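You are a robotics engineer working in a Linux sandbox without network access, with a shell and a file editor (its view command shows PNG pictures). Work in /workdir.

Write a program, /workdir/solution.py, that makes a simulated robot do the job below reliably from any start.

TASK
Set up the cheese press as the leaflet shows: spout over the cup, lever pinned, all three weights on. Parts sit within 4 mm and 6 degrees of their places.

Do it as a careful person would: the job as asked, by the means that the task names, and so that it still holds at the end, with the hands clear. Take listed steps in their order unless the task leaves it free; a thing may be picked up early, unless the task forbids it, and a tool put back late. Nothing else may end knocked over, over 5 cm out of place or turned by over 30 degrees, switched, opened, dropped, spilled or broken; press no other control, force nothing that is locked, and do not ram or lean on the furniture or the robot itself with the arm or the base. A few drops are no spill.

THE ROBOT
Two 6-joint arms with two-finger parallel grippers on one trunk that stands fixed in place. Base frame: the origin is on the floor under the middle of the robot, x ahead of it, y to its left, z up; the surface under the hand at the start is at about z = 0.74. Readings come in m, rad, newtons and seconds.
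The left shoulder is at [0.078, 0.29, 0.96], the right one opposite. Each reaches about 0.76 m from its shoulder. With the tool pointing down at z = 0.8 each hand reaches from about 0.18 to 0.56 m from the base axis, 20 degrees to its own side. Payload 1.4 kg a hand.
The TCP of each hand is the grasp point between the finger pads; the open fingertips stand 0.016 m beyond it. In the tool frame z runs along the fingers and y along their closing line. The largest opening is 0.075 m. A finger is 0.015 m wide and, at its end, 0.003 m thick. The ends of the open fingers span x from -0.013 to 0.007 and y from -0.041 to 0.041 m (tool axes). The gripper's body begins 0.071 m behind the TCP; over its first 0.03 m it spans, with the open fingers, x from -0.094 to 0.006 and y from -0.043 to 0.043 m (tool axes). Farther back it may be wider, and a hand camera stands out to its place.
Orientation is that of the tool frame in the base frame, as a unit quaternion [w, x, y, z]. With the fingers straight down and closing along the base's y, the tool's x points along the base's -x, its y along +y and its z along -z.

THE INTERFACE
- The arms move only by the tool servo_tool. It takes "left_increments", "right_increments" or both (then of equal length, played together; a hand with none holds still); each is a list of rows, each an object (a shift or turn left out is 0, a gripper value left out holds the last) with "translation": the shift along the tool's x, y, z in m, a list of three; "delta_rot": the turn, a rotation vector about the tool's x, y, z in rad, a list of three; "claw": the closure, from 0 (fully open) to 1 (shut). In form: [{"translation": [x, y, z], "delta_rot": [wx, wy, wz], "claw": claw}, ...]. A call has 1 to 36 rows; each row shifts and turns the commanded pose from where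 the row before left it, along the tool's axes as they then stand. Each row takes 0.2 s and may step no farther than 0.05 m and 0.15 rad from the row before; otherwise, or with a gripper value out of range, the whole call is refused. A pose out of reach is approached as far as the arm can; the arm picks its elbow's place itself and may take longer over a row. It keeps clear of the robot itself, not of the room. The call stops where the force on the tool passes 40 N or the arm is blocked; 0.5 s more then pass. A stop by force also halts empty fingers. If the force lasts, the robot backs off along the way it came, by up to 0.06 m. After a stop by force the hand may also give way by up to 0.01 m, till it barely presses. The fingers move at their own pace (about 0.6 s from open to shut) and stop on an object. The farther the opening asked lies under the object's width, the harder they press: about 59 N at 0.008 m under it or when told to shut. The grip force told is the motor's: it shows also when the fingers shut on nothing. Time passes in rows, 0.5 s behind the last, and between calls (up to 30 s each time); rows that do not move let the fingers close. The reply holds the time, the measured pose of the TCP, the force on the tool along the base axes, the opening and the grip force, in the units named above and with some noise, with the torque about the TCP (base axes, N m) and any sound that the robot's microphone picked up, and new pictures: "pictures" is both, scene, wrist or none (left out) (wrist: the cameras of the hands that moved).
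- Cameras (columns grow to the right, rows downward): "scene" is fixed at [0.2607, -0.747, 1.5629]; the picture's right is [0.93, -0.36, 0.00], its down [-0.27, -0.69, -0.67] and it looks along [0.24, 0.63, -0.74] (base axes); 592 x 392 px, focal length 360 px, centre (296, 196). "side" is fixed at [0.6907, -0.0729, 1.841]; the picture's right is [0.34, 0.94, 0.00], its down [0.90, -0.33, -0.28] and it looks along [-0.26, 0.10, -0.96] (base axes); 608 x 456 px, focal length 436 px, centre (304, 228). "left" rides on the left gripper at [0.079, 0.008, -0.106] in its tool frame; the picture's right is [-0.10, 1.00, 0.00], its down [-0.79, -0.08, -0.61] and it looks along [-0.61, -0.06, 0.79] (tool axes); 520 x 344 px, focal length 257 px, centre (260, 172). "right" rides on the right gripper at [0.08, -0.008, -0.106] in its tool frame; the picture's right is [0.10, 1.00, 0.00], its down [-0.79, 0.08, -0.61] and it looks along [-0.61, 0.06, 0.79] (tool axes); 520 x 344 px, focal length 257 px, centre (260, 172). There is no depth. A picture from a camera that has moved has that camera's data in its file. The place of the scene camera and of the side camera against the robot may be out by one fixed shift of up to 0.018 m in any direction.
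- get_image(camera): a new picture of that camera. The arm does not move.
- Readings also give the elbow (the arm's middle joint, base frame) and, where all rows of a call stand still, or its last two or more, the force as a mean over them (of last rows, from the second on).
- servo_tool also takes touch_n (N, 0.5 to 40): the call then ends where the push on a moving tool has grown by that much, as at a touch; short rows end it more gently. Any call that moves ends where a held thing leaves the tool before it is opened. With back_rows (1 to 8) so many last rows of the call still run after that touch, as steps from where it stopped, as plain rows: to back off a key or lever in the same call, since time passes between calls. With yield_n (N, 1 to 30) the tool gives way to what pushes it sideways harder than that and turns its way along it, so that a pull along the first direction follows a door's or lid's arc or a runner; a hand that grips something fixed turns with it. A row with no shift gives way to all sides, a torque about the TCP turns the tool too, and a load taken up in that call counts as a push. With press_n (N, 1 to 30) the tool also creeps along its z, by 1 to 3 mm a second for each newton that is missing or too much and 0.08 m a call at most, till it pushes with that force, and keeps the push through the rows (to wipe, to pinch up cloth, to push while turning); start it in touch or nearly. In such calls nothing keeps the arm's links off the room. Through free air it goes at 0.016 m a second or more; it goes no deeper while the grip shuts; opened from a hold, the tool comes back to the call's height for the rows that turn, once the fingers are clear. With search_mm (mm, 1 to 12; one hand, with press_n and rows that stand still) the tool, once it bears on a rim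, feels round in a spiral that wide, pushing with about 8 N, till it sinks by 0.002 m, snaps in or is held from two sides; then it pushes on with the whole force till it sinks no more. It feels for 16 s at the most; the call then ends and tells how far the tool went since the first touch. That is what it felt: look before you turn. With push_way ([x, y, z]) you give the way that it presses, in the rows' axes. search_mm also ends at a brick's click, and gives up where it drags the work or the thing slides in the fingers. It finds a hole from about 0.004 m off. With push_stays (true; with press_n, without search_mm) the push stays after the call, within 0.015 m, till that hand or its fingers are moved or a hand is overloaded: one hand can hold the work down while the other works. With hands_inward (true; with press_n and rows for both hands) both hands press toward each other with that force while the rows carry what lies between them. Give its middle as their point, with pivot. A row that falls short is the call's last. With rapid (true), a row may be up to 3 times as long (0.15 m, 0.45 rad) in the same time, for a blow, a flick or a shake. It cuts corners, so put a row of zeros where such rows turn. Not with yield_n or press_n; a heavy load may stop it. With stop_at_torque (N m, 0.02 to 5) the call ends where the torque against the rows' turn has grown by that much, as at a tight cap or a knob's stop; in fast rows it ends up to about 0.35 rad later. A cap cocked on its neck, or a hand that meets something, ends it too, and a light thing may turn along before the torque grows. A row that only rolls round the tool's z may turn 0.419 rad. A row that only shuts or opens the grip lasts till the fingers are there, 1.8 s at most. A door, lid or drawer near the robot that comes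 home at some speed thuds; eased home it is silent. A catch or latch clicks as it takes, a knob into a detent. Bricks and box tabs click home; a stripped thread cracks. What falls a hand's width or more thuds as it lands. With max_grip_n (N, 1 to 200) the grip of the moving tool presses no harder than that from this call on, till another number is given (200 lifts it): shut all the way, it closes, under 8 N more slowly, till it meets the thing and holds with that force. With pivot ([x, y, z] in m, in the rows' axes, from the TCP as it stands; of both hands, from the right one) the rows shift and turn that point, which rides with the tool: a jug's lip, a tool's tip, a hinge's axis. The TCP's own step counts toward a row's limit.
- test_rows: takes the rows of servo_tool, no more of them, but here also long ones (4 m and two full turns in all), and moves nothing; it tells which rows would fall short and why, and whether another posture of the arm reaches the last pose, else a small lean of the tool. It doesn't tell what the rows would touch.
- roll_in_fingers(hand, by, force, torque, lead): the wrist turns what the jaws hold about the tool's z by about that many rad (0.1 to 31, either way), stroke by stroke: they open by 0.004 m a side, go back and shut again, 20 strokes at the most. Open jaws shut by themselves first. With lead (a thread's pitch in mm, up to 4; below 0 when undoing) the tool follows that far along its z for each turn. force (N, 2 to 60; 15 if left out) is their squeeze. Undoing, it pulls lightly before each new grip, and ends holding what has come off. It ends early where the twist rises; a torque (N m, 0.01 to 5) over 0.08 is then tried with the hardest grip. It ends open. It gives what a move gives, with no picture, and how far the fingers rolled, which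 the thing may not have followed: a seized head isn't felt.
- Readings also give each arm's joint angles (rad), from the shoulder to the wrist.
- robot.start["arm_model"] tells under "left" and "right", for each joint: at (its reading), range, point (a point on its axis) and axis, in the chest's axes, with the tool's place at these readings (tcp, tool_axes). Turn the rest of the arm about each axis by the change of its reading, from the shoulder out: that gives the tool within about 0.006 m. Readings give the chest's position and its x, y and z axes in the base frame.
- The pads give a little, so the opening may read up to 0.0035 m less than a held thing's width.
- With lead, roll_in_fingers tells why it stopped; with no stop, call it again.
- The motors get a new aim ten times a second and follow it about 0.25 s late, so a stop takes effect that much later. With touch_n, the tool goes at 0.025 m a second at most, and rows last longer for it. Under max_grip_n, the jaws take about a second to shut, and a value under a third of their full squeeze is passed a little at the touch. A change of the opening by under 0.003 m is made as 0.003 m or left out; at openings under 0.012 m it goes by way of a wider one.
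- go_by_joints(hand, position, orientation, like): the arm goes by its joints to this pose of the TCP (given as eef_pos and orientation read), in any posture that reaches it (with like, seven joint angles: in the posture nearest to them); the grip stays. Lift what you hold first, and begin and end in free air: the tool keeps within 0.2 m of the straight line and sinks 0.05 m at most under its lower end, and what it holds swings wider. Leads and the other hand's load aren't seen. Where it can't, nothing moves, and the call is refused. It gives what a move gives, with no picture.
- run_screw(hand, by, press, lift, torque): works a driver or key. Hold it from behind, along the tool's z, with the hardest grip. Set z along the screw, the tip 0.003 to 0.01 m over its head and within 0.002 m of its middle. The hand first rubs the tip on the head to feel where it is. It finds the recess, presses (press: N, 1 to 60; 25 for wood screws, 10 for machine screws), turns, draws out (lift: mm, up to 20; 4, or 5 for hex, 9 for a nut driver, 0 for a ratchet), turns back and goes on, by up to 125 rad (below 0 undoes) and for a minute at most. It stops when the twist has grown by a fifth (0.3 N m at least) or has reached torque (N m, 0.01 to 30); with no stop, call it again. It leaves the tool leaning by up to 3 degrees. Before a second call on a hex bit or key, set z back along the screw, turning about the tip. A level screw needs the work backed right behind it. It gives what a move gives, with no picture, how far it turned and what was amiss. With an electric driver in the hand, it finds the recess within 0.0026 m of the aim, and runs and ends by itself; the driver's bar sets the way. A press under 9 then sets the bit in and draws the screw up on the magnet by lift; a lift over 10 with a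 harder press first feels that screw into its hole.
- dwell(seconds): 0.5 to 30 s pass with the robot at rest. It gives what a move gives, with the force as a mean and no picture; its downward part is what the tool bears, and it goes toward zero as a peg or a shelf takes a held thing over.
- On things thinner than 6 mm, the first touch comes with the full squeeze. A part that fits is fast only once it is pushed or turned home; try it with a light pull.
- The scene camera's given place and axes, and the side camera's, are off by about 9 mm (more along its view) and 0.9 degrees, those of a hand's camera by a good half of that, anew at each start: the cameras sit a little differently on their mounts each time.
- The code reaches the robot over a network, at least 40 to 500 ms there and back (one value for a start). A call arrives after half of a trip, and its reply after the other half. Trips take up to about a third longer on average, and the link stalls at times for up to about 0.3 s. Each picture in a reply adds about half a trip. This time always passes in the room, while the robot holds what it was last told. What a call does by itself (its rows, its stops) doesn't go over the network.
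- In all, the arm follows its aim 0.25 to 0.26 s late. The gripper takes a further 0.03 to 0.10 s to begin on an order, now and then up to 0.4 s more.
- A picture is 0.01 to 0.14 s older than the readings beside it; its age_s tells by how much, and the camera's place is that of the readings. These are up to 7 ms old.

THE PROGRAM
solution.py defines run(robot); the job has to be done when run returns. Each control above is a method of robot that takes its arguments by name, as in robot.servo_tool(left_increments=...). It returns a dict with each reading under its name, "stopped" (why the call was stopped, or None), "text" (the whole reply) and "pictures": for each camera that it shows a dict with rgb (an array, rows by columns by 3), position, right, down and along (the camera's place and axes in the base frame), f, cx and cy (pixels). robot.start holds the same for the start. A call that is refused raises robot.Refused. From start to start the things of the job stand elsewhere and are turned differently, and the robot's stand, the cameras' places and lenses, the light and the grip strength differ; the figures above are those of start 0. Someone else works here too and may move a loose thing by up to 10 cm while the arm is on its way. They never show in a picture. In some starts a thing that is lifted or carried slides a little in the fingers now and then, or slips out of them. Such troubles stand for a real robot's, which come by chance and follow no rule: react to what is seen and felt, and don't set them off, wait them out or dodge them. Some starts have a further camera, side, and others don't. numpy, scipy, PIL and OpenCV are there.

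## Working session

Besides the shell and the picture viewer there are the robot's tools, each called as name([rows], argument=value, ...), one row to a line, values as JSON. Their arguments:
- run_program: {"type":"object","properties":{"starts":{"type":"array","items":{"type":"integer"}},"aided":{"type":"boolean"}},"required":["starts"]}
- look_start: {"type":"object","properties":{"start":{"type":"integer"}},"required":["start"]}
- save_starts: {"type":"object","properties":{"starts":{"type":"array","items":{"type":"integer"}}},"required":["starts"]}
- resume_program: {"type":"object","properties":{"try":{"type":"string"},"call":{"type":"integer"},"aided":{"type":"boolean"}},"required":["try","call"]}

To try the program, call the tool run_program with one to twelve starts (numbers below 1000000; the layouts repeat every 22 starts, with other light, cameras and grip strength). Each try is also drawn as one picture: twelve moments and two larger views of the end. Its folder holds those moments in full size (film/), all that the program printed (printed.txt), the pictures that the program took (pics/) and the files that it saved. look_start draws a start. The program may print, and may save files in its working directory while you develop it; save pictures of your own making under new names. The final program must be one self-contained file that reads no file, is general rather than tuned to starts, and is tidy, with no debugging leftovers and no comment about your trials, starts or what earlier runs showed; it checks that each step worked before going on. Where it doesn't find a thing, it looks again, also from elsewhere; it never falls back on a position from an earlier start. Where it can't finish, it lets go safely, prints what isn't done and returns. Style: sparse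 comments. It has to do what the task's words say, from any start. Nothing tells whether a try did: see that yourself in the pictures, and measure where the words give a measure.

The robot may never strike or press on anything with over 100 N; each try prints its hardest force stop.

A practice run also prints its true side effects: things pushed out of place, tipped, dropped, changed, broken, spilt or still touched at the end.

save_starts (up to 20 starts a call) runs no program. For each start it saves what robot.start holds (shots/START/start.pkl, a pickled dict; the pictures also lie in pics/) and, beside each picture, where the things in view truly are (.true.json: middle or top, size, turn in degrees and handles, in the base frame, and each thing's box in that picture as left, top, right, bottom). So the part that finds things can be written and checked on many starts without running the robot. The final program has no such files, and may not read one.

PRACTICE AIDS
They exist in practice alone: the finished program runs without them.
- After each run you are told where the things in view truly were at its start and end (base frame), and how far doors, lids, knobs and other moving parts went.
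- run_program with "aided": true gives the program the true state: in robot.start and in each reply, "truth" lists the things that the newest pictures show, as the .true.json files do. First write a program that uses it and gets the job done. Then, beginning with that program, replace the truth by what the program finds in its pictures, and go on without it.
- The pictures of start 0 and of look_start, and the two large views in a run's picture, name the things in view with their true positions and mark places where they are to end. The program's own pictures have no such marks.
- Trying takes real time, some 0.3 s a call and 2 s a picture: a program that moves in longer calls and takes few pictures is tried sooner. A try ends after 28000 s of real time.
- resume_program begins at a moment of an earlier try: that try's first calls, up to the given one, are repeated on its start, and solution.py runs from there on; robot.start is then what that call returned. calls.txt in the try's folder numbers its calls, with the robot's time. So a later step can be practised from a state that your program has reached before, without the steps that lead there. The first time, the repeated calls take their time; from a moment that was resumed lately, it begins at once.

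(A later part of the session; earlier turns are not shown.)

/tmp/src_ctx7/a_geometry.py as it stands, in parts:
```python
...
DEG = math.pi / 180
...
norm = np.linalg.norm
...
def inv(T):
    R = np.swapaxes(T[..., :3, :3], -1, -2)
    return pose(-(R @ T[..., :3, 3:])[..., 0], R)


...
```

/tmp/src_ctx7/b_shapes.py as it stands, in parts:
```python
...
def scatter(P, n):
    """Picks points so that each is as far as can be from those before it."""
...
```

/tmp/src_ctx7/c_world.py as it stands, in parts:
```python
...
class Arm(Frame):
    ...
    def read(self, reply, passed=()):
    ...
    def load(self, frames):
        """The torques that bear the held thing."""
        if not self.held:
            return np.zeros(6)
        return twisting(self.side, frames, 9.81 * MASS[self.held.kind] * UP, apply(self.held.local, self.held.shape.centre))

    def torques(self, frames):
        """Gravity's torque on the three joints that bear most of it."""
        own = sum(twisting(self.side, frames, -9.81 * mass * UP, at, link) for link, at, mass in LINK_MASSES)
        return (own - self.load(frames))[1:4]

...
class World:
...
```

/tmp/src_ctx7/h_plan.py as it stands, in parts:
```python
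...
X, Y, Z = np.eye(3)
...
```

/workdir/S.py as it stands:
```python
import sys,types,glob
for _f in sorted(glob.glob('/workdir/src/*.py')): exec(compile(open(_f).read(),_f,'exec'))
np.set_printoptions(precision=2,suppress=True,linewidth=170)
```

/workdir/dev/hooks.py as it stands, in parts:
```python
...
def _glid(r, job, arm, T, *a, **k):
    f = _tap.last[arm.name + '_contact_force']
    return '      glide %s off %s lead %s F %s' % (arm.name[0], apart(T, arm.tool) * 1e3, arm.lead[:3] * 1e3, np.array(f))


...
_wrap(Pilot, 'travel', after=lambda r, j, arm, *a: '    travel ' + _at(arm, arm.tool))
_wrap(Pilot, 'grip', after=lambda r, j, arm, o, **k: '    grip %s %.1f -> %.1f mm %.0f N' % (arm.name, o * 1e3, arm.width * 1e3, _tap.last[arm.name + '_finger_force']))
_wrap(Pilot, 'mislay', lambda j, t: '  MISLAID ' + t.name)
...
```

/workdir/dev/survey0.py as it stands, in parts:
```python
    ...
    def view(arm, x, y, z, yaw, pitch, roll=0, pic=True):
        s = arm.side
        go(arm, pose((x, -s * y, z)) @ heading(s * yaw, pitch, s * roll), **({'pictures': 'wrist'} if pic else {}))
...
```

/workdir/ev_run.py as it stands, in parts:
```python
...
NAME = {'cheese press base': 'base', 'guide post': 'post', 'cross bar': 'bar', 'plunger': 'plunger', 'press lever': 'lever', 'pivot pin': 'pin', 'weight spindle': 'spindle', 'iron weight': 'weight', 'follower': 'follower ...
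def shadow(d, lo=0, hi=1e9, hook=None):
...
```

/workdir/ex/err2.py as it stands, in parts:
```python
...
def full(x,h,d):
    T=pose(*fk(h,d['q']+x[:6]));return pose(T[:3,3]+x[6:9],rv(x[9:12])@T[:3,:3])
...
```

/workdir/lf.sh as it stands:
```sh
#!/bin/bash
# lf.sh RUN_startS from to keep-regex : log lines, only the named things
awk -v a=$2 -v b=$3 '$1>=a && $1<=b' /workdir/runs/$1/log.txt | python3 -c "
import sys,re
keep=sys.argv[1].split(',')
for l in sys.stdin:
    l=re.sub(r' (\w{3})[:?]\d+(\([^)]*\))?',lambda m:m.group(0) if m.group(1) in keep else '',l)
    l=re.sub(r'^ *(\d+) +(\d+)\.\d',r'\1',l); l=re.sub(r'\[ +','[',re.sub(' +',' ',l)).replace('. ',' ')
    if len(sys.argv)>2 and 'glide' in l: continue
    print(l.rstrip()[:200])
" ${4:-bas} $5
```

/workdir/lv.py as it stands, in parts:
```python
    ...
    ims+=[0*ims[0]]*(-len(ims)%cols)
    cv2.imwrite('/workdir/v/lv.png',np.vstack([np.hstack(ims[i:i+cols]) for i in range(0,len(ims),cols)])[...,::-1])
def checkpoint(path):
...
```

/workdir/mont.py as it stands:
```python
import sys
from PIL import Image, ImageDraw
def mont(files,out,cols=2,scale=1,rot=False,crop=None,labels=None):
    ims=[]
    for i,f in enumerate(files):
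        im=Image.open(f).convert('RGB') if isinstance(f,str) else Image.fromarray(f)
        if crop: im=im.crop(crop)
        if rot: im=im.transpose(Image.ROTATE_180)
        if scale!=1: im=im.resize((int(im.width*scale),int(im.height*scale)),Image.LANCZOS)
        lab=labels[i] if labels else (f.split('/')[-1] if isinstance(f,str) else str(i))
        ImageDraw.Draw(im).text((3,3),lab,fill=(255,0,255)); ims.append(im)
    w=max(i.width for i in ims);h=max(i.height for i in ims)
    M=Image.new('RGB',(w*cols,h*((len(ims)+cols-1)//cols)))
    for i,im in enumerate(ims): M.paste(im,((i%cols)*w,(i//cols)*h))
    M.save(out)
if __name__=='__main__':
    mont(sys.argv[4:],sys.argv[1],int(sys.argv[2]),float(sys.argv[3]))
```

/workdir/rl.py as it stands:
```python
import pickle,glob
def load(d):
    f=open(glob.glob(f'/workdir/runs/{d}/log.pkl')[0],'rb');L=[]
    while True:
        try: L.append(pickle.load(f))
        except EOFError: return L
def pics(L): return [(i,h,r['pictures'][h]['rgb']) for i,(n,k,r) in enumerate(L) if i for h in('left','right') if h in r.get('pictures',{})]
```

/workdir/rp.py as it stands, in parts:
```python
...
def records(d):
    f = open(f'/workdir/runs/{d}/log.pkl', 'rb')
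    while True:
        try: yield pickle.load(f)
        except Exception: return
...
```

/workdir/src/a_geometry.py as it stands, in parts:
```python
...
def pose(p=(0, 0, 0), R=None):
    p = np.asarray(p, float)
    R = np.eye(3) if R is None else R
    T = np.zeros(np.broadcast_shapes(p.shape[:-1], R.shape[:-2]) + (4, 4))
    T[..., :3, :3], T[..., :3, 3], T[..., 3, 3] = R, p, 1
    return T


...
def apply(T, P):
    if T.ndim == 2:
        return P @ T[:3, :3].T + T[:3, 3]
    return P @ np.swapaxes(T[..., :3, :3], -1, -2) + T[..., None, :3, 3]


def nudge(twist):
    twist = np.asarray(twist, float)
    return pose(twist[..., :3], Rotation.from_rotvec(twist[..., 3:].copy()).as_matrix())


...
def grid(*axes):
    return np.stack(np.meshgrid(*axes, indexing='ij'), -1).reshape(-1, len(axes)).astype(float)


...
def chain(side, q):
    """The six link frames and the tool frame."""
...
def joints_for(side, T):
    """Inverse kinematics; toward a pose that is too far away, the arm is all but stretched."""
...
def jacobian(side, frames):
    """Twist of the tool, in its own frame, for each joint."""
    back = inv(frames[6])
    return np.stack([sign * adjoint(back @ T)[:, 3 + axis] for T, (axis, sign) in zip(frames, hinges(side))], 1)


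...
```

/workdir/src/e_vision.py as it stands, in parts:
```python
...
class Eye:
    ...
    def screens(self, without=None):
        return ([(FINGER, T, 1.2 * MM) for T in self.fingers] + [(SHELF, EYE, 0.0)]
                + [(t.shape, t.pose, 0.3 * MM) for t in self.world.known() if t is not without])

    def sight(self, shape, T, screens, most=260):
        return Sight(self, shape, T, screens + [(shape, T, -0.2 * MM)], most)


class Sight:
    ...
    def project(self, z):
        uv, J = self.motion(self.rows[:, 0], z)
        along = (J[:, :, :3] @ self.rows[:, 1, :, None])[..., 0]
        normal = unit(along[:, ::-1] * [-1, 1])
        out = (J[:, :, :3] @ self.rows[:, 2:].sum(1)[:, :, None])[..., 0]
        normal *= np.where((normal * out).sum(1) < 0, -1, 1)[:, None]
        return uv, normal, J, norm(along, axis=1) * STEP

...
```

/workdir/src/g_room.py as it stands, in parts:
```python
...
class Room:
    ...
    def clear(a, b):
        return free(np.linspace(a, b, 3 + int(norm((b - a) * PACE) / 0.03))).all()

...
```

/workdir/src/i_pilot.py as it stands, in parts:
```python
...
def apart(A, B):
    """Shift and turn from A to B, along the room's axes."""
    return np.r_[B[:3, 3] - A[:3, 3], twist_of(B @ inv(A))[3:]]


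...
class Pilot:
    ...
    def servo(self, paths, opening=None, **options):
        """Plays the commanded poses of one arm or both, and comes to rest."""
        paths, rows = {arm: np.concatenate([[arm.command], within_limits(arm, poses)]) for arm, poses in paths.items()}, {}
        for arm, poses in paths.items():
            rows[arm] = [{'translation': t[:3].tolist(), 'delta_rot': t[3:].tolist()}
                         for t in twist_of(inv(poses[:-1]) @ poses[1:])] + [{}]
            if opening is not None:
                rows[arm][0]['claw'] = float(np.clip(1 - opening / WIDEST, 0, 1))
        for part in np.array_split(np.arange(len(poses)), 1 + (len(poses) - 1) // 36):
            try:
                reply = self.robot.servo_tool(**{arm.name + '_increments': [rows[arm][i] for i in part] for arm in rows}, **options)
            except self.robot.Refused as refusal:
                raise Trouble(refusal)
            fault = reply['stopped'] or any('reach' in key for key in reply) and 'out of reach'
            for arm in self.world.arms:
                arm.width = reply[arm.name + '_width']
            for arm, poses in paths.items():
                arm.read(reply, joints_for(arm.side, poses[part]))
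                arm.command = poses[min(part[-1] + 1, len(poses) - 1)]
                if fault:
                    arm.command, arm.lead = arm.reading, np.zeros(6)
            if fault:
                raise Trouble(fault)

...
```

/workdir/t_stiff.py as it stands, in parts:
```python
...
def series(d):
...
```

```bash
cd /workdir && export OMP_NUM_THREADS=1 OPENBLAS_NUM_THREADS=1 && cat > ev_slip.py <<'E'
"""ev_slip.py RUN..: lists accepted slip hypotheses, with errors before and after"""
from ev_run import *
import ev_run
T0=M.track; M0=M.match; log=[]; cur={}
def match2(view,thing,cov):
    r=M0(view,thing,cov); log.append(r); return r
def track2(view,thing,*a,**k):
    log.clear(); before=thing.middle; hit=[]
    L0=thing.loosen; thing.loosen=lambda *x: (hit.append(len(log)),L0(*x))
    r=T0(view,thing,*a,**k); del thing.loosen
    if hit:
        tr=cur['truth'][cur['n']]; w=thing.world
        def err(t,p):
            c=[np.array(x['centre']) for x in tr if NAME.get(x['name'])==t.kind]
            return min((p-x for x in c),key=norm)*1e3 if c else np.full(3,np.nan)
        b=cur.get('b',np.zeros(3))
        e0,e1=err(thing,before)-b,err(thing,thing.middle)-b
        print(cur['d'][-3:],cur['n'],view.arm.name[0],'%-9s'%thing.name,'held  ' if thing.holder else 'fitted' if thing.fitted or thing.parent else 'loose ','bare' if log[0].bare else '    ',' '.join('%.2f'%(m.share if m else 0) for m in log),'%.1f -> %.1f'%(norm(e0),norm(e1)),'WORSE' if norm(e1)>norm(e0)+.7 else 'better' if norm(e1)<norm(e0)-.7 else '',flush=True)
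    return r
M.match,M.track=match2,track2
def hook(n,job,when):
    cur['n']=n
    if when=='before':
        c=[np.array(x['centre']) for x in cur['truth'][n] if NAME.get(x['name'])=='base']
        if c: cur.setdefault('bs',[]).append((job.world.base.middle-c[0])*1e3); cur['b']=np.median(cur['bs'][-9:],0)
for d in sys.argv[1:]:
    cur.clear(); cur.update(d=d,truth={r[0]:r[3].get('truth') for r in records(d) if r[1]=='get_image'}); shadow(d,hook=hook)
E
(python ev_slip.py 016_start111 016_start118 016_start119 016_start125 > /tmp/s1.txt &  python ev_slip.py 016_start116 016_start126 016_start128 016_start130 > /tmp/s2.txt; wait); cat /tmp/s1.txt /tmp/s2.txt | wc -l;  cat /tmp/s1.txt /tmp/s2.txt | sort -k5,5 -k4,4 | cut -c1-80
```

```text
101
111 309 l bar       fitted      0.66 0.81 0.81 0.7 -> 6.9 WORSE
111 313 l bar       fitted      0.60 0.84 0.87 6.8 -> 4.5 better
111 325 l bar       fitted      0.30 0.90 0.90 5.1 -> 4.3 better
111 341 l bar       fitted      0.61 0.86 0.82 0.7 -> 5.5 WORSE
111 345 l bar       fitted      0.43 0.66 0.62 5.8 -> 5.4 
111 347 l bar       fitted      0.26 0.63 0.63 5.2 -> 8.6 WORSE
111 359 l bar       fitted      0.47 0.91 0.91 8.3 -> 2.8 better
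111 371 l bar       fitted      0.65 0.81 0.78 1.4 -> 5.5 WORSE
111 375 l bar       fitted      0.52 0.72 0.67 5.5 -> 6.0 
111 377 l bar       fitted      0.26 0.91 0.64 6.2 -> 3.3 better
111 657 r bar       fitted      0.33 0.82 0.82 1.4 -> 0.9 
119 368 l bar       fitted      0.27 0.67 0.68 12.9 -> 6.1 better
119 433 r bar       fitted      0.25 0.68 0.69 3.6 -> 2.2 better
118 94 l cup       fitted      0.34 0.78 0.81 2.0 -> 1.2 better
119 368 l pan       fitted      0.18 0.55 0.57 14.1 -> 3.6 better
119 378 l pan       fitted      0.24 0.55 0.54 5.5 -> 2.3 better
128 454 r pan       fitted      0.27 0.98 0.97 0.9 -> 0.6 
130 322 l pan       fitted      0.31 0.78 0.00 1.4 -> 1.5 
116 644 l pin       fitted      0.71 0.87 0.85 2.5 -> 2.8 
116 354 r bar       held        0.74 0.90 0.89 0.5 -> 1.5 WORSE
128 320 r bar       held        0.45 0.80 0.79 4.3 -> 0.5 better
130 223 r bar       held        0.67 0.84 0.84 0.7 -> 2.6 WORSE
128 104 r cup       held        0.26 0.48 0.61 0.7 -> 13.2 WORSE
128 110 r cup       held        0.38 0.63 0.65 12.3 -> 2.8 better
116 105 l pan       held        0.36 0.75 0.74 2.5 -> 2.0 
128 171 l pan       held        0.27 0.70 0.69 3.0 -> 1.1 better
116 495 l pin       held        0.76 0.85 0.86 0.7 -> 1.4 WORSE
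119 362 l pin       held        0.77 0.75 0.88 0.7 -> 4.3 WORSE
119 431 l pin       held        0.68 0.70 0.81 9.4 -> 10.5 WORSE
130 367 r pin       held        0.60 0.81 0.74 0.9 -> 3.0 WORSE
128 310 r bar       loose       0.76 0.90 0.90 0.7 -> 2.4 WORSE
130 200 l bar       loose       0.66 0.85 0.85 4.4 -> 4.1 
118 47 r cup       loose       0.61 0.76 0.77 0.5 -> 3.2 WORSE
119 75 l pin       loose       0.30 0.54 0.60 1.6 -> 6.7 WORSE
119 368 l post      fitted      0.20 0.78 0.79 13.6 -> 4.3 better
119 378 l post      fitted      0.17 0.84 0.84 3.6 -> 4.9 WORSE
119 433 r post      fitted      0.13 0.64 0.67 2.6 -> 4.4 WORSE
119 444 l post      fitted      0.16 0.83 0.83 2.8 -> 5.1 WORSE
128 542 l post      fitted      0.33 0.91 0.92 1.3 -> 1.0 
111 184 l post      held        0.64 0.82 0.82 3.0 -> 1.5 better
116 285 r post      held        0.56 0.74 0.70 3.5 -> 1.0 better
128 277 r post      held        0.64 0.78 0.79 4.7 -> 1.8 better
111 207 r base      loose       0.74 0.87 0.88 0.2 -> 1.6 WORSE
111 448 r base      loose       0.51 0.79 0.79 0.2 -> 1.8 WORSE
111 88 l base      loose       0.69 0.83 0.84 0.5 -> 1.2 WORSE
116 354 r base      loose       0.63 0.86 0.87 0.1 -> 2.1 WORSE
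116 438 r base      loose       0.78 0.87 0.87 0.3 -> 0.7 
119 321 r base      loose       0.77 0.88 0.88 0.1 -> 1.1 WORSE
119 364 r base      loose  bare 0.20 0.73 0.73 0.2 -> 13.2 WORSE
119 378 l base      loose       0.56 0.76 0.76 12.1 -> 2.7 better
128 152 l base      loose       0.38 0.70 0.71 0.1 -> 2.9 WORSE
128 302 l base      loose       0.67 0.83 0.83 0.6 -> 0.8 
130 323 r base      loose       0.59 0.83 0.77 0.2 -> 2.4 WORSE
130 354 l base      loose       0.58 0.81 0.80 0.2 -> 1.4 WORSE
130 367 r base      loose       0.67 0.85 0.88 0.1 -> 3.9 WORSE
130 382 r base      loose       0.29 0.86 0.89 1.3 -> 2.7 WORSE
119 238 l rack      loose       0.32 0.67 0.68 nan -> nan 
125 83 l rack      loose       0.30 0.63 0.63 nan -> nan 
128 578 r rack      loose       0.32 0.86 0.86 nan -> nan 
130 256 l rack      loose       0.21 0.91 0.91 nan -> nan 
116 551 r lever     fitted      0.66 0.81 0.82 2.1 -> 2.3 
118 410 l lever     fitted      0.73 0.94 0.95 1.1 -> 0.5 
119 433 r lever     fitted      0.57 0.76 0.77 1.2 -> 6.0 WORSE
128 490 r lever     fitted      0.76 0.83 0.86 0.9 -> 3.6 WORSE
128 574 r lever     fitted      0.71 0.85 0.85 1.5 -> 0.8 better
130 345 r lever     fitted      0.74 0.83 0.90 1.4 -> 4.4 WORSE
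130 485 l lever     fitted      0.73 0.96 0.96 1.0 -> 1.1 
130 513 r lever     fitted      0.29 0.85 0.84 1.1 -> 1.7 
130 609 r lever     fitted      0.28 0.74 0.75 1.9 -> 2.1 
111 475 l lever     held        0.73 0.72 0.92 1.1 -> 3.9 WORSE
111 503 l lever     held        0.65 0.89 0.89 1.2 -> 3.2 WORSE
111 523 l lever     held        0.61 0.89 0.89 0.9 -> 3.3 WORSE
111 625 l lever     held        0.27 0.84 0.66 10.1 -> 4.6 better
111 656 l lever     held        0.39 0.58 0.73 7.6 -> 6.2 better
111 711 l lever     held        0.72 0.73 0.87 1.1 -> 8.7 WORSE
111 742 l lever     held        0.73 0.85 0.86 2.0 -> 4.3 WORSE
111 743 r lever     held        0.78 0.89 0.91 4.3 -> 4.6 
111 759 r lever     held        0.69 0.81 0.87 2.5 -> 4.0 WORSE
116 495 l lever     held        0.74 0.74 0.94 1.6 -> 3.3 WORSE
119 390 r lever     held        0.56 0.82 0.83 3.9 -> 5.7 WORSE
119 445 r lever     held        0.67 0.75 0.83 2.2 -> 4.8 WORSE
119 450 r lever     held        0.65 0.79 0.79 1.2 -> 3.4 WORSE
128 500 r lever     held        0.77 0.87 0.86 3.4 -> 4.6 WORSE
128 504 l lever     held        0.61 0.82 0.85 5.8 -> 5.8 
128 511 l lever     held        0.58 0.83 0.84 4.0 -> 5.2 WORSE
130 385 l lever     held        0.78 0.90 0.91 3.3 -> 2.8 
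128 302 l lever     loose       0.27 0.85 0.85 2.2 -> 2.4 
111 377 l plunger   fitted      0.74 0.84 0.86 1.9 -> 1.7 
116 546 r plunger   fitted      0.34 0.81 0.84 1.0 -> 2.5 WORSE
116 614 r spindle   fitted      0.75 0.81 0.85 1.1 -> 1.9 WORSE
128 589 r spindle   fitted      0.29 0.81 0.78 3.1 -> 3.8 WORSE
111 386 l plunger   held        0.53 0.75 0.77 20.3 -> 9.9 better
111 398 l plunger   held        0.63 0.85 0.81 10.6 -> 1.6 better
130 468 l spindle   held        0.43 0.74 0.73 1.4 -> 0.7 
128 171 l plunger   loose       0.21 0.88 0.89 2.0 -> 2.6 
118 244 r spindle   loose       0.25 0.63 0.65 1.3 -> 2.1 WORSE
116 179 l follower  held        0.75 0.88 0.77 0.8 -> 1.2 
130 616 l weight 1  fitted      0.56 0.73 0.82 2.2 -> 3.4 WORSE
130 554 r weight 2  fitted      0.65 0.67 0.79 1.6 -> 3.6 WORSE
128 615 r weight 3  loose       0.26 0.44 0.60 3.1 -> 10.9 WORSE
130 609 r weight 3  held        0.60 0.83 0.82 1.6 -> 14.7 WORSE
```

```bash
cd /workdir && export OMP_NUM_THREADS=1 OPENBLAS_NUM_THREADS=1 && cat > ev_pic.py <<'E'
"""ev_pic.py RUN call:thing ...: the thing's outline before (left) and after (right) that look, in the shadow filter"""
from ev_run import *
from dv import overlay
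def crop(view,t,T):
    class K: shape=t.shape; pose=T
    s=view.sight(t.shape,T,view.screens(t),500)
    uv=s.project(np.zeros(6))[0]
    return uv
ims=[]
def one(d,wanted):
    keep={}; T0=M.track
    def track2(view,thing,*a,**k):
        if (cur[0],thing.name[:3]+thing.name[6:].strip()*(thing.kind=='weight')) not in wanted: return T0(view,thing,*a,**k)
        view.pose=view.arm.camera.pose; A=crop(view,thing,thing.pose); r=T0(view,thing,*a,**k); view.pose=view.arm.camera.pose; B=crop(view,thing,thing.pose)
        P=np.r_[A,B]; c=(P.max(0)+P.min(0))/2; h=max(np.ptp(P,axis=0).max()/2+12,45); z=400/(2*h); row=[]
        for uv in (A,B):
            Mx=np.array([[-z,0,200+z*c[0]],[0,-z,200+z*c[1]]]); im=cv2.warpAffine(view.rgb,Mx,(400,400),flags=cv2.INTER_CUBIC)
            for u,v in uv@Mx[:,:2].T+Mx[:,2]: cv2.circle(im,(int(u*16),int(v*16)),14,(0,255,255),-1,cv2.LINE_AA,4)
            cv2.putText(im,f'{d[-3:]} {cur[0]} {thing.name}',(5,18),0,.5,(255,255,0),1); row.append(im)
        ims.append(np.hstack(row)); return r
    M.track=track2; cur=[0]
    shadow(d,1e9,max(n for n,_ in wanted),lambda n,j,w: cur.__setitem__(0,n)); M.track=T0
jobs={}
for a in sys.argv[1:]:
    if ':' in a: jobs[d].append((int(a.split(':')[0]),a.split(':')[1]))
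    else: d=a; jobs[d]=[]
for d,w in jobs.items(): one(d,w)
ims+=[0*ims[0]]*(len(ims)%2)
cv2.imwrite('/workdir/v/lv.png',np.vstack([np.hstack(ims[i:i+2]) for i in range(0,len(ims),2)])[...,::-1])
E
python ev_pic.py 016_start111 309:bar 475:lev 016_start130 367:bas 609:wei3 016_start128 104:cup 016_start119 362:pin
```

```text
(no output)
```

View /workdir/v/lv.png

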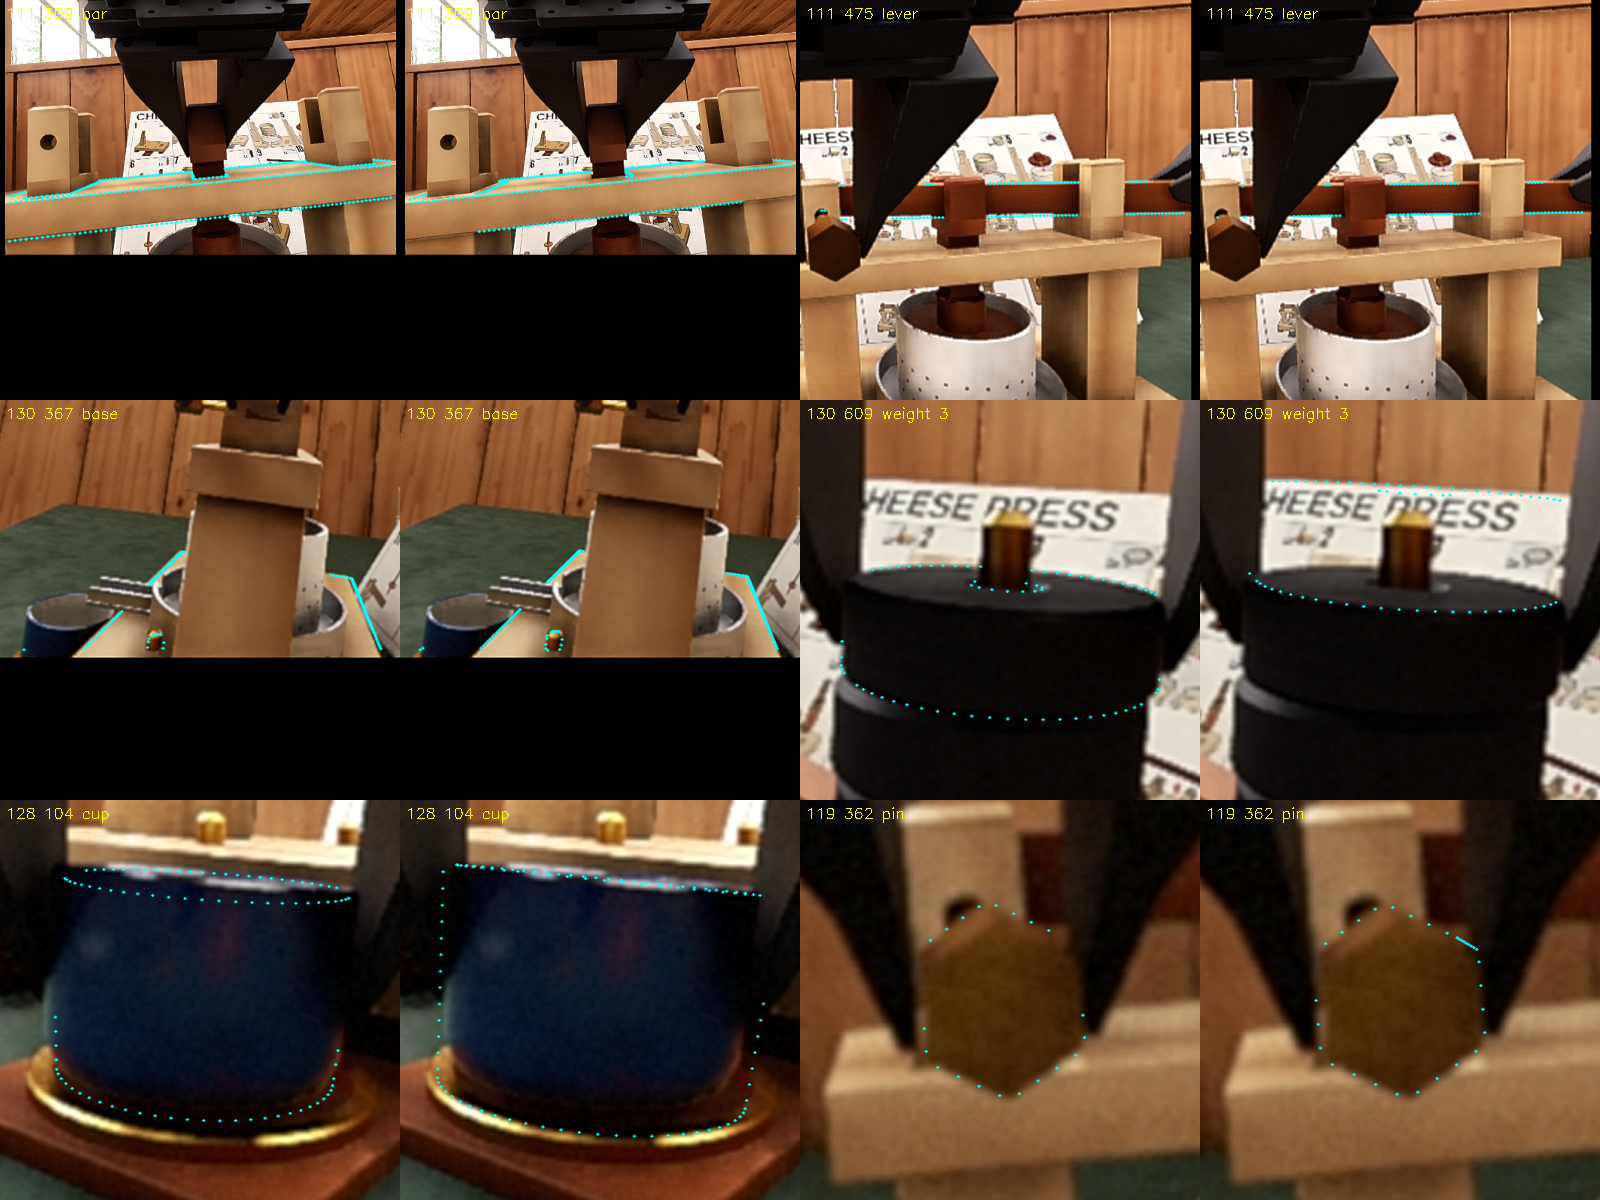

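```bash
cd /workdir && export OMP_NUM_THREADS=1 OPENBLAS_NUM_THREADS=1 && cat > /tmp/t3.py <<'E'
import sys; sys.path.insert(0,'/workdir')
from ev_run import *
for d in sys.argv[1:]:
    truth={r[0]:r[3].get('truth') for r in records(d) if r[1]=='get_image'}; series={}; bs=[]
    def hook(n,job,when):
        if when!='after': return
        w=job.world
        c=[np.array(x['centre']) for x in truth[n] if NAME.get(x['name'])=='base']
        if c: bs.append(w.base.middle-c[0])
        b=np.median(bs[-9:],0)
        for a in w.arms:
            t=a.held
            if t:
                c=[x for x in truth[n] if NAME.get(x['name'])==t.kind]
                if c:
                    x=min(c,key=lambda x:norm(t.middle-x['centre'])); p=apply(inv(a.tool),np.array(x['centre'])+b)*1e3
                    series.setdefault((t.name,a.name[0],id(a.berth) if 0 else round(a.gripped,5)),[]).append((n,p,x['tilt']-math.acos(min(1,t.pose[2,2]))/DEG))
    shadow(d,hook=hook)
    for k,v in series.items():
        P=np.array([p for _,p,_ in v]); D=norm(P-P[0],axis=1)
        if D.max()>2.5: print(d[-3:],k[0],k[1],' '.join('%d(%.0f %.0f %.0f|%.0f)'%(n,*(p-P[0]),t) for n,p,t in v[:9]),flush=True)
E
(python /tmp/t3.py 016_start111 016_start118 016_start119 016_start125 > /tmp/s1.txt &  python /tmp/t3.py 016_start116 016_start126 016_start128 016_start130 > /tmp/s2.txt; wait); cat /tmp/s1.txt /tmp/s2.txt | cut -c1-220; ./lf.sh 016_start125 131 162 mol | cut -c1-200;  ./lf.sh 016_start111 66 78 pan | cut -c1-200
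```

```text
111 plunger l 293(0 0 0|-0) 295(-2 0 0|1) 297(-2 -0 0|2) 309(-2 1 -0|-0) 323(-1 0 -1|-1) 325(-0 0 -1|-0) 327(-1 0 -1|1) 341(-1 -0 -1|-0) 357(-1 0 -2|-1)
111 lever r 411(0 0 0|-1) 413(1 0 -1|-1) 415(1 0 -1|-1) 418(1 0 -1|-1) 475(39 -1 81|-0) 476(39 -1 81|0) 480(39 -1 81|0) 481(39 -2 81|0) 487(39 -1 81|0)
111 lever r 613(0 0 0|0) 614(-0 -0 -0|-0) 618(-2 -1 2|1) 619(-1 -1 2|1) 625(-3 0 11|-1) 626(-2 -1 11|-2) 641(-3 -0 14|-2) 642(-2 -0 13|-1) 656(-4 -1 21|-1)
118 plunger r 244(0 0 0|-1) 246(1 -0 -2|2) 248(1 -1 -3|2) 261(0 -1 -2|2)
118 lever r 304(0 0 0|-0) 306(0 2 -1|1) 310(0 1 0|1) 311(0 1 0|0) 320(0 2 0|0) 321(0 1 0|0) 347(-5 1 -4|-1) 348(-5 1 -4|-0) 352(-5 1 -4|1)
119 mold l 119(0 0 0|0) 121(-5 2 5|-0) 124(-5 1 5|0) 135(-5 2 5|-0)
119 lever r 282(0 0 0|-3) 284(1 2 2|3)
119 lever l 301(0 0 0|0) 303(-3 -1 1|-1) 306(-3 -1 0|0) 307(-3 -1 0|0) 320(-3 -0 0|-1) 321(-3 -0 0|-1)
119 pin l 341(0 0 0|0) 344(-2 -1 2|1)
119 pin l 360(0 0 0|-0) 362(0 -1 -1|-4) 364(0 -1 -1|-4) 368(1 -2 -0|-4) 370(1 -1 -0|-4) 373(1 -1 -0|-4) 378(-2 -0 1|-3) 379(-3 -0 2|-3) 383(-4 -0 2|-3)
119 lever r 378(0 0 0|0) 379(0 0 0|0) 383(-1 1 4|1) 384(-0 0 3|1) 389(-0 -0 9|0) 390(0 -0 9|0) 406(0 -0 8|1) 407(1 -0 8|1)
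119 lever r 444(0 0 0|0) 445(-0 -1 1|1) 449(-2 -1 1|0) 450(-2 -1 1|1) 456(-3 -1 1|0) 457(-2 -1 1|0)
125 spindle r 52(0 0 0|-1) 55(2 2 2|-1)
125 cup l 72(0 0 0|1) 74(1 1 -2|-1) 76(1 1 -2|0) 83(1 2 -2|-0)
116 post r 280(0 0 0|0) 282(2 -1 3|0) 285(2 -0 2|-1) 286(2 -0 3|-1) 299(1 -1 2|-0) 300(1 -0 3|-0)
116 plunger r 369(0 0 0|-0) 371(1 -2 -1|1) 373(2 -2 -2|2) 386(2 -2 -1|-0)
116 lever r 400(0 0 0|0) 402(2 1 -0|0) 404(2 2 0|0) 407(2 2 1|0) 483(47 1 77|-1) 484(48 2 77|-0) 488(47 2 77|2) 489(48 2 78|2) 495(48 2 78|-2)
116 spindle r 529(0 0 0|-0) 531(-1 -2 -2|-1) 534(-1 -3 -3|0) 535(-1 -3 -2|1) 546(-1 -2 -2|-0) 547(-1 -2 -2|-0)
116 weight 3 r 623(0 0 0|-0) 625(1 0 -2|1) 628(3 -1 -1|-0) 637(1 0 -1|1)
128 cup r 82(0 0 0|-1) 84(-0 -1 0|1) 86(-0 -1 -0|-1) 104(-1 -0 -1|-2) 110(-1 -1 -2|-0) 111(-1 -0 -2|-0) 151(-0 -1 -3|0) 152(-0 -1 -3|0)
128 pan l 168(0 0 0|-0) 171(4 -0 -1|-0) 174(3 -0 -1|-0) 186(3 -1 -1|-0)
128 mold l 198(0 0 0|-0) 200(2 1 -2|-0) 202(1 1 -2|0) 217(1 1 -2|-0)
128 follower l 229(0 0 0|-1) 231(0 -2 -1|-1) 233(1 -2 -1|-2) 241(0 -2 -1|-0)
128 post r 272(0 0 0|1) 274(3 3 2|-0) 277(3 1 1|0) 278(3 1 1|1) 301(3 1 2|-0) 302(3 1 2|-0)
128 bar r 318(0 0 0|-0) 320(1 0 3|0) 322(1 1 4|-0) 324(1 1 4|-0)
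128 plunger l 386(0 0 0|0) 388(-1 -0 -2|-1) 390(-1 -0 -3|1) 401(-1 -1 -2|-0)
128 lever r 415(0 0 0|0) 417(2 1 0|-1) 419(2 1 -0|-1) 422(2 1 -0|-1) 499(-48 0 71|0) 500(-48 0 71|-1) 504(-47 0 70|-1) 505(-47 0 70|-0) 511(-48 -1 70|0)
128 pin l 468(0 0 0|-0) 471(0 -2 -2|0) 486(-39 -0 15|0) 488(-38 -1 14|-0) 490(-38 -1 14|-0) 493(-38 -1 15|-0) 499(-38 -1 15|-0) 500(-38 -1 15|-0) 504(-38 -2 15|-0)
128 spindle r 552(0 0 0|-1) 554(-1 -0 -2|-0) 558(-1 -1 -2|-1) 559(-1 -1 -2|-1) 569(-1 -1 -1|1) 570(-1 -1 -1|1)
128 weight 1 r 584(0 0 0|-0) 586(-0 2 -2|-1) 589(0 1 -3|0) 607(-2 2 -1|0)
130 pan l 80(0 0 0|-1) 83(0 -1 -2|0) 86(0 -1 -1|-0) 96(1 -1 -2|-0)
130 post r 170(0 0 0|1) 172(-2 0 2|1) 176(-1 -0 2|1) 177(-2 1 3|0) 188(-3 1 4|1) 189(-3 1 4|1)
130 bar l 205(0 0 0|0) 207(1 5 3|1) 209(1 5 3|0) 211(1 5 3|1)
130 plunger l 256(0 0 0|-2) 258(-5 -1 5|1) 260(-5 -2 4|1) 271(-5 -2 5|1)
130 lever r 287(0 0 0|-1) 289(4 -2 -0|-1) 291(4 -2 -0|-1) 294(4 -2 -0|-1) 354(-48 -3 74|-1) 355(-48 -3 74|-0) 359(-47 -3 73|0) 360(-47 -3 73|0) 366(-46 -6 71|1)
130 lever r 403(0 0 0|-0) 404(-0 -0 -0|-0) 408(-2 0 1|2) 409(-1 0 1|2) 415(-2 1 1|2) 416(-1 0 2|2) 431(-3 -1 6|0) 432(-1 -0 6|0)
130 spindle r 462(0 0 0|-3) 464(-3 1 3|1) 467(-3 -0 4|1) 468(-3 -0 4|-1) 479(-3 1 4|-1) 480(-3 1 3|-1)
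130 weight 1 r 495(0 0 0|-0) 497(1 -1 -1|-1) 499(1 -2 -2|-0) 513(1 -2 -1|-0)
130 weight 3 r 595(0 0 0|-0) 597(-2 -3 2|0) 600(-3 -3 2|-0) 609(-3 -4 1|-1)
131 look l
131 misfit pan 0.9 mm 0.1 deg
131 DONE pan
131 STEP mold
131 plan mold: fit cost 1.1 left (0.675 0.320 0.798) pitch 45
131 TAKE mold left
132 travel left (0.674 0.320 0.857) pitch 45
133 look l mol:85(0.1 5.3 -0.2)
134 glide l off [0.1 0.2 0.2 -1.3 2.5 2.1] lead [0.1 1.7 -3.6] F [-5.8 -1.2 0.6]
135 look l mol:82(0.1 5.3 -0.1)
136 glide l off [1.3 0.8 0.7 -1 -3.6 4 ] lead [-0.8 0.6 -4.2] F [0.2 -0.5 1 ]
137 glide l off [1.1 0.7 0.2 -0.7 -4 3.6] lead [-1.5 0.3 -4.4] F [0.4 0.5 0.5]
138 glide l off [-1.7 0.6 -1.8 -0.4 8.7 3.2] lead [-0.4 0 -3.1] F [2.7 0.2 0.2]
139 glide l off [-1.2 0.7 -1.7 0.8 7.6 1 ] lead [0.4 -0.5 -1.8] F [-1.9 -0.3 0.2]
140 grip left 0.0 -> 4.6 mm 58 N
141 !! servo_tool {'stopped': 'stopped in row 7 (left hand): the held thing left the tool; the commanded pose is now the measured one'}
141 TROUBLE mold: stopped in row 7 (left hand): the held thing left the tool; the commanded pose is now the measured one
141 SEEK mold
142 travel left (0.610 0.475 0.981) pitch 43
143 look l
143 find mold True [688.1 361.3 769.4] tilt 0 (13.1 5.3 -0.6) 1.01/0.58 1.01/0.58 0.46/0.24
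143 plan mold: fit cost 1.1 left (0.677 0.320 0.798) pitch 45
143 TAKE mold left
144 travel left (0.677 0.324 0.857) pitch 45
145 look l mol:89(0.3 4.2 0.0)
145 TROUBLE mold: it has moved
145 plan mold: fit cost 1.0 left (0.659 0.320 0.800) pitch 30
145 TAKE mold left
146 travel left (0.634 0.326 0.848) pitch 31
147 look l mol:89(0.9 4.0 -0.2)
148 glide l off [-0.8 3.1 0.5 -2.5 -0 -4.4] lead [-0.1 -0.7 -2.1] F [-2.8 0.4 0.3]
149 glide l off [0.4 0.7 1.3 -2.1 -0.7 -2.9] lead [-0.4 -0.9 -3 ] F [3.1 0.2 0.8]
150 look l mol:86(1.1 4.0 -0.3)
151 glide l off [0.4 0.5 -0.7 -1.6 -1.2 -3.5] lead [-0.7 -1.3 -2.6] F [-2.3 0.8 0.1]
152 grip left 0.0 -> 4.0 mm 58 N
153 glide l off [-6.2 -0.9 -11.8 -2.2 32.6 2.6] lead [2.2 -0.8 3.5] F [-1.3 0 -3 ]
154 look l mol:81(1.6 4.8 -0.3)
154 plan mold: fit cost 0.3 left (0.654 0.319 0.831) pitch 28
154 FIT mold left
155 !! servo_tool {'stopped': 'stopped in row 14 (left hand): the held thing left the tool; the commanded pose is now the measured one', 'heard': 'thud'}
155 TROUBLE mold: stopped in row 14 (left hand): the held thing left the tool; the commanded pose is now the measured one
155 SEEK mold
156 travel left (0.555 0.424 0.983) pitch 14
157 look l
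157 find mold False [675.5 300.6 1049.6] tilt 20 0.66/0.25 0.65/0.23 0.64/0.27
158 travel left (0.556 0.321 0.992) pitch 16
159 look l
159 find mold False [675.4 300.6 1049.6] tilt 20 0.82/0.46 0.72/0.27 0.70/0.25
159 find spindle False [505.9 -401.6 770 ] tilt 50 0.44/0.08 0.41/0.13 0.41/0.08
160 travel left (0.469 0.354 0.987) pitch 9
161 look l
161 find mold True [688.3 352.6 784.3] tilt 90 (-0.7 4.6 0.3) 0.97/0.59 0.97/0.58 0.97/0.58
161 TROUBLE mold: no way to grip it
161 TROUBLE mold: no way to grip it
161 TROUBLE mold: no way to grip it
161 TROUBLE mold: no way to grip it
161 TROUBLE mold: no way to grip it
161 TROUBLE mold: no way to grip it
161 TROUBLE mold: no way to grip it
161 FAILED mold
162 travel left (0.291 0.437 1.027) pitch 8
162 END cpu 41 mem 294
66 look l
66 misfit cup 1.3 mm 0.2 deg
66 DONE cup
66 STEP pan
66 plan pan: fit cost 2.5 left (0.394 0.434 0.762) pitch 30
66 TAKE pan left
67 travel left (0.394 0.434 0.818) pitch 30
68 look l pan:75(-3.6 -0.5 -0.2)
69 glide l off [1.3 0.3 0.8 5 -2.7 -2.8] lead [-0.8 -0.1 -1.5] F [0 -0.7 0.6]
70 look l pan:67(-3.6 -0.6 -0.1)
71 glide l off [0.3 -0.1 -0.2 -1.2 0.5 -2.2] lead [-1 -0.1 -1.3] F [-0.3 -0.9 0.5]
72 grip left 0.0 -> 3.1 mm 52 N
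73 !! servo_tool {'stopped': 'stopped in row 6 (left hand): the held thing left the tool; the commanded pose is now the measured one'}
73 TROUBLE pan: stopped in row 6 (left hand): the held thing left the tool; the commanded pose is now the measured one
73 SEEK pan
74 travel left (0.379 0.437 0.990) pitch 32
75 look l
75 find pan True [358.4 411.3 749.6] tilt 0 (-1.6 0.3 -0.4) 1.48/0.74
75 plan pan: fit cost 2.5 left (0.394 0.434 0.761) pitch 30
75 TAKE pan left
76 travel left (0.394 0.435 0.817) pitch 29
77 look l pan:75(-3.3 -0.4 -0.3)
78 glide l off [1.1 0.3 0.5 5.8 -1.9 -8.5] lead [-0.7 -1.4 -1.1] F [0.7 0.4 1.1]
```

```bash
cd /workdir && export OMP_NUM_THREADS=1 OPENBLAS_NUM_THREADS=1 && cat > t_fric.py <<'E'
"""gathers command, reading and path of each servo call of batch 016 -> /tmp/fric.pkl"""
from lv import *
out=[]
for d in sorted(glob.glob('runs/016_*')):
    d=d[5:]; cmd={}; q={}
    for r in records(d):
        if r[1]=='start':
            w=World(r[3])
            for a in w.arms: cmd[a]=a.command; q[a]=a.q
        elif r[1]=='servo_tool':
            rep=r[3]; fault=rep['stopped'] or any('reach' in k for k in rep)
            for a in w.arms:
                rows=r[2].get(a.name+'_increments')
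                if not rows: continue
                P=[cmd[a]]
                for row in rows: P.append(P[-1]@nudge(np.r_[row.get('translation',[0]*3),row.get('delta_rot',[0]*3)]))
                a.read(rep); cmd[a]=a.reading if fault else P[-1]
                out.append(dict(d=d,n=r[0],side=a.side,path=joints_for(a.side,np.array(P)),q0=q[a],q1=a.q,fault=bool(fault),grip=rep[a.name+'_finger_force']>5,F=rep[a.name+'_contact_force'],torque=a.torques(chain(a.side,a.q)),claw='claw' in rows[0]))
                q[a]=a.q
pickle.dump(out,open('/tmp/fric.pkl','wb')); print(len(out))
import matplotlib; matplotlib.use('Agg'); import matplotlib.pyplot as plt
O=[o for o in out if not o['fault'] and not o['grip'] and len(o['path'])<14 and not o['claw']]
fig,ax=plt.subplots(2,3,figsize=(18,10))
for j in range(6):
    x=np.array([o['path'][-1][j]-o['q0'][j] for o in O])*1e3; y=np.array([o['path'][-1][j]-o['q1'][j] for o in O])*1e3
    ax.flat[j].scatter(x,y,s=5,c=[int(o['d'][-3:]) for o in O],cmap='tab20'); ax.flat[j].set(xlim=(-100,100),ylim=(-40,40),title='J%d  cmd-q0 vs cmd-q1'%(j+1)); ax.flat[j].grid()
plt.tight_layout(); plt.savefig('v/fr.png',dpi=85)
E
python t_fric.py
```

```text
3023Traceback (most recent call last):
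  File "/workdir/t_fric.py", line 21, in <module>
    import matplotlib; matplotlib.use('Agg'); import matplotlib.pyplot as plt
    ^^^^^^^^^^^^^^^^^
ModuleNotFoundError: No module named 'matplotlib'
```

View /workdir/v/fr.png

```text
The path /workdir/v/fr.png does not exist. Please provide a valid path.
```

```bash
cd /workdir && export OMP_NUM_THREADS=1 OPENBLAS_NUM_THREADS=1 && sed -i '/^import matplotlib/,$d' t_fric.py && cat > pl.py <<'E'
import numpy as np, cv2
def scat(x,y,xl,yl,title='',c=None,w=520,h=400):
    im=np.full((h,w,3),255,np.uint8); X=lambda v:(np.asarray(v)-xl[0])/(xl[1]-xl[0])*w; Y=lambda v:h-(np.asarray(v)-yl[0])/(yl[1]-yl[0])*h
    for v in np.linspace(*xl,9): cv2.line(im,(int(X(v)),0),(int(X(v)),h),(215,)*3); cv2.putText(im,'%.3g'%v,(int(X(v))+2,h-4),0,.35,(0,0,0))
    for v in np.linspace(*yl,9): cv2.line(im,(0,int(Y(v))),(w,int(Y(v))),(215,)*3); cv2.putText(im,'%.3g'%v,(2,int(Y(v))-2),0,.35,(0,0,0))
    pal=[(200,0,0),(0,150,0),(0,0,220),(200,120,0),(0,160,200),(170,0,170),(90,90,90),(120,200,0),(0,90,120),(250,100,150)]
    for i,(u,v) in enumerate(zip(X(x),Y(y))):
        if abs(u)<1e4 and abs(v)<1e4: cv2.circle(im,(int(u),int(v)),1,pal[0 if c is None else int(c[i])%10],-1)
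    cv2.putText(im,title,(40,15),0,.5,(0,0,0)); cv2.rectangle(im,(0,0),(w-1,h-1),(0,0,0)); return im
def save(ims,cols=3,f='/workdir/v/fr.png'):
    ims=ims+[0*ims[0]]*(-len(ims)%cols); cv2.imwrite(f,np.vstack([np.hstack(ims[i:i+cols]) for i in range(0,len(ims),cols)]))
E
python - <<'E'
import pickle; from pl import *
out=pickle.load(open('/tmp/fric.pkl','rb')); ds=sorted({o['d'] for o in out})
O=[o for o in out if not o['fault'] and not o['grip'] and len(o['path'])<14 and not o['claw']]
save([scat([1e3*(o['path'][-1][j]-o['q0'][j]) for o in O],[1e3*(o['path'][-1][j]-o['q1'][j]) for o in O],(-120,120),(-32,32),'J%d cmd-q0 vs cmd-q1'%(j+1),[ds.index(o['d']) for o in O]) for j in range(6)])
E
```

```text
(no output)
```

View /workdir/v/fr.png

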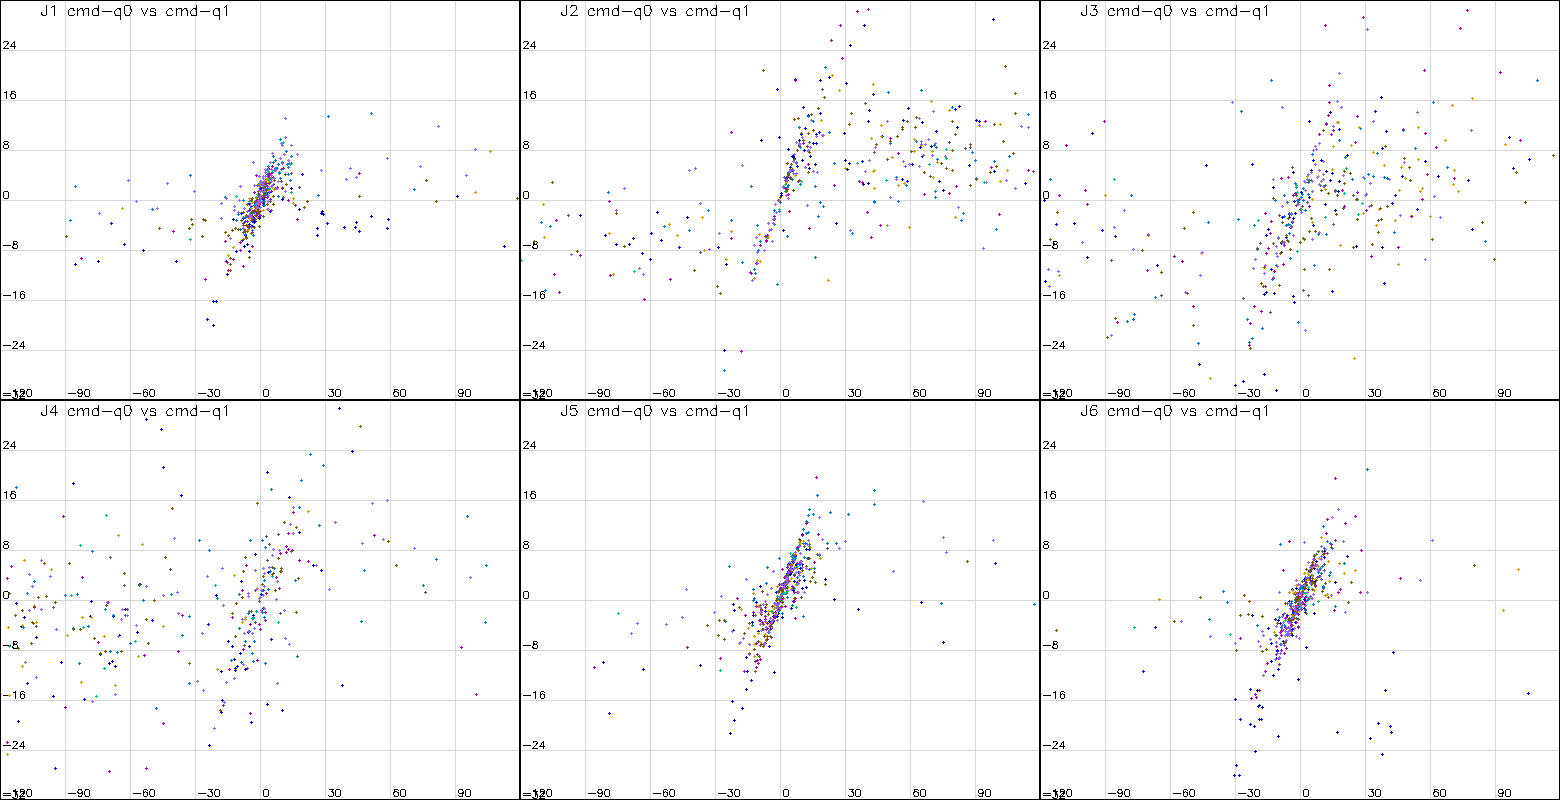

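```bash
cd /workdir && export OMP_NUM_THREADS=1 OPENBLAS_NUM_THREADS=1 && cat > /tmp/t4.py <<'E'
import sys; sys.path.insert(0,'/workdir')
from S import *
import pickle; from pl import *
from scipy.optimize import least_squares
out=pickle.load(open('/tmp/fric.pkl','rb')); ds=sorted({o['d'] for o in out})
last={};pairs=[]
for o in out:
    k=o['d'],o['side']; T=chain(o['side'],o['q1'])[6]; o['lag']=apart(T,chain(o['side'],o['path'][-1])[6])
    R=T[:3,:3]; o['J']=block_diag(R,R)@jacobian(o['side'],chain(o['side'],o['q1']))
    p=last.get(k); last[k]=o
    if p and not o['fault'] and not p['fault'] and not o['grip'] and not p['grip'] and not o['claw'] and not p['claw'] and len(o['path'])<9 and o['d'] not in('016_start119',): pairs.append((p,o))
print(len(pairs))
def state(o,w):
    # direction in which each joint last moved
    s=np.zeros(6); P=np.r_[[o['q0']],o['path'][1:-2]+(o['q1']-o['path'][-1]),[o['q1']]] if len(o['path'])>9 else np.array([o['q0'],o['q1']])
    return P
def play(s,P,w):
    for a,b in zip(P,P[1:]): s=np.clip(s+(b-a)/w,-1,1)
    return s
for w in (.002,.004,.008,.016,.03):
    S={};
    for o in out:
        k=o['d'],o['side']; o['s']=S[k]=play(S.get(k,np.zeros(6)),state(o,w),w)
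    Y=np.array([o['lag']-p['lag'] for p,o in pairs]); Xm=np.array([o['J']*o['s']-p['J']*p['s'] for p,o in pairs]); W=np.array([1,1,1,.15,.15,.15])
    r=least_squares(lambda f:((Y-Xm@f)*W).ravel()*1e3,np.zeros(6),loss='soft_l1'); E=Y-Xm@r.x
    print(w,r.x*1e3,'before',np.percentile(norm(Y[:,:3],axis=1)*1e3,[50,75,90,97]),'after',np.percentile(norm(E[:,:3],axis=1)*1e3,[50,75,90,97]))
E
python /tmp/t4.py
```

```text
251
0.002 [-0.73  1.05  0.06 -0.26 -0.06 -0.57] before [1.38 2.22 2.93 4.44] after [1.35 2.16 2.89 4.22]
0.004 [-0.94  1.17 -0.54 -0.6  -0.21 -1.15] before [1.38 2.22 2.93 4.44] after [1.38 2.19 2.93 4.35]
0.008 [-1.    0.86 -1.54 -1.19 -0.64 -1.54] before [1.38 2.22 2.93 4.44] after [1.4  2.22 2.85 4.38]
0.016 [-1.78  0.31 -2.84 -1.97 -1.85 -1.54] before [1.38 2.22 2.93 4.44] after [1.41 2.2  2.89 4.32]
0.03 [-2.58  0.51 -2.97 -0.7  -1.48 -0.36] before [1.38 2.22 2.93 4.44] after [1.43 2.2  2.88 4.51]
```

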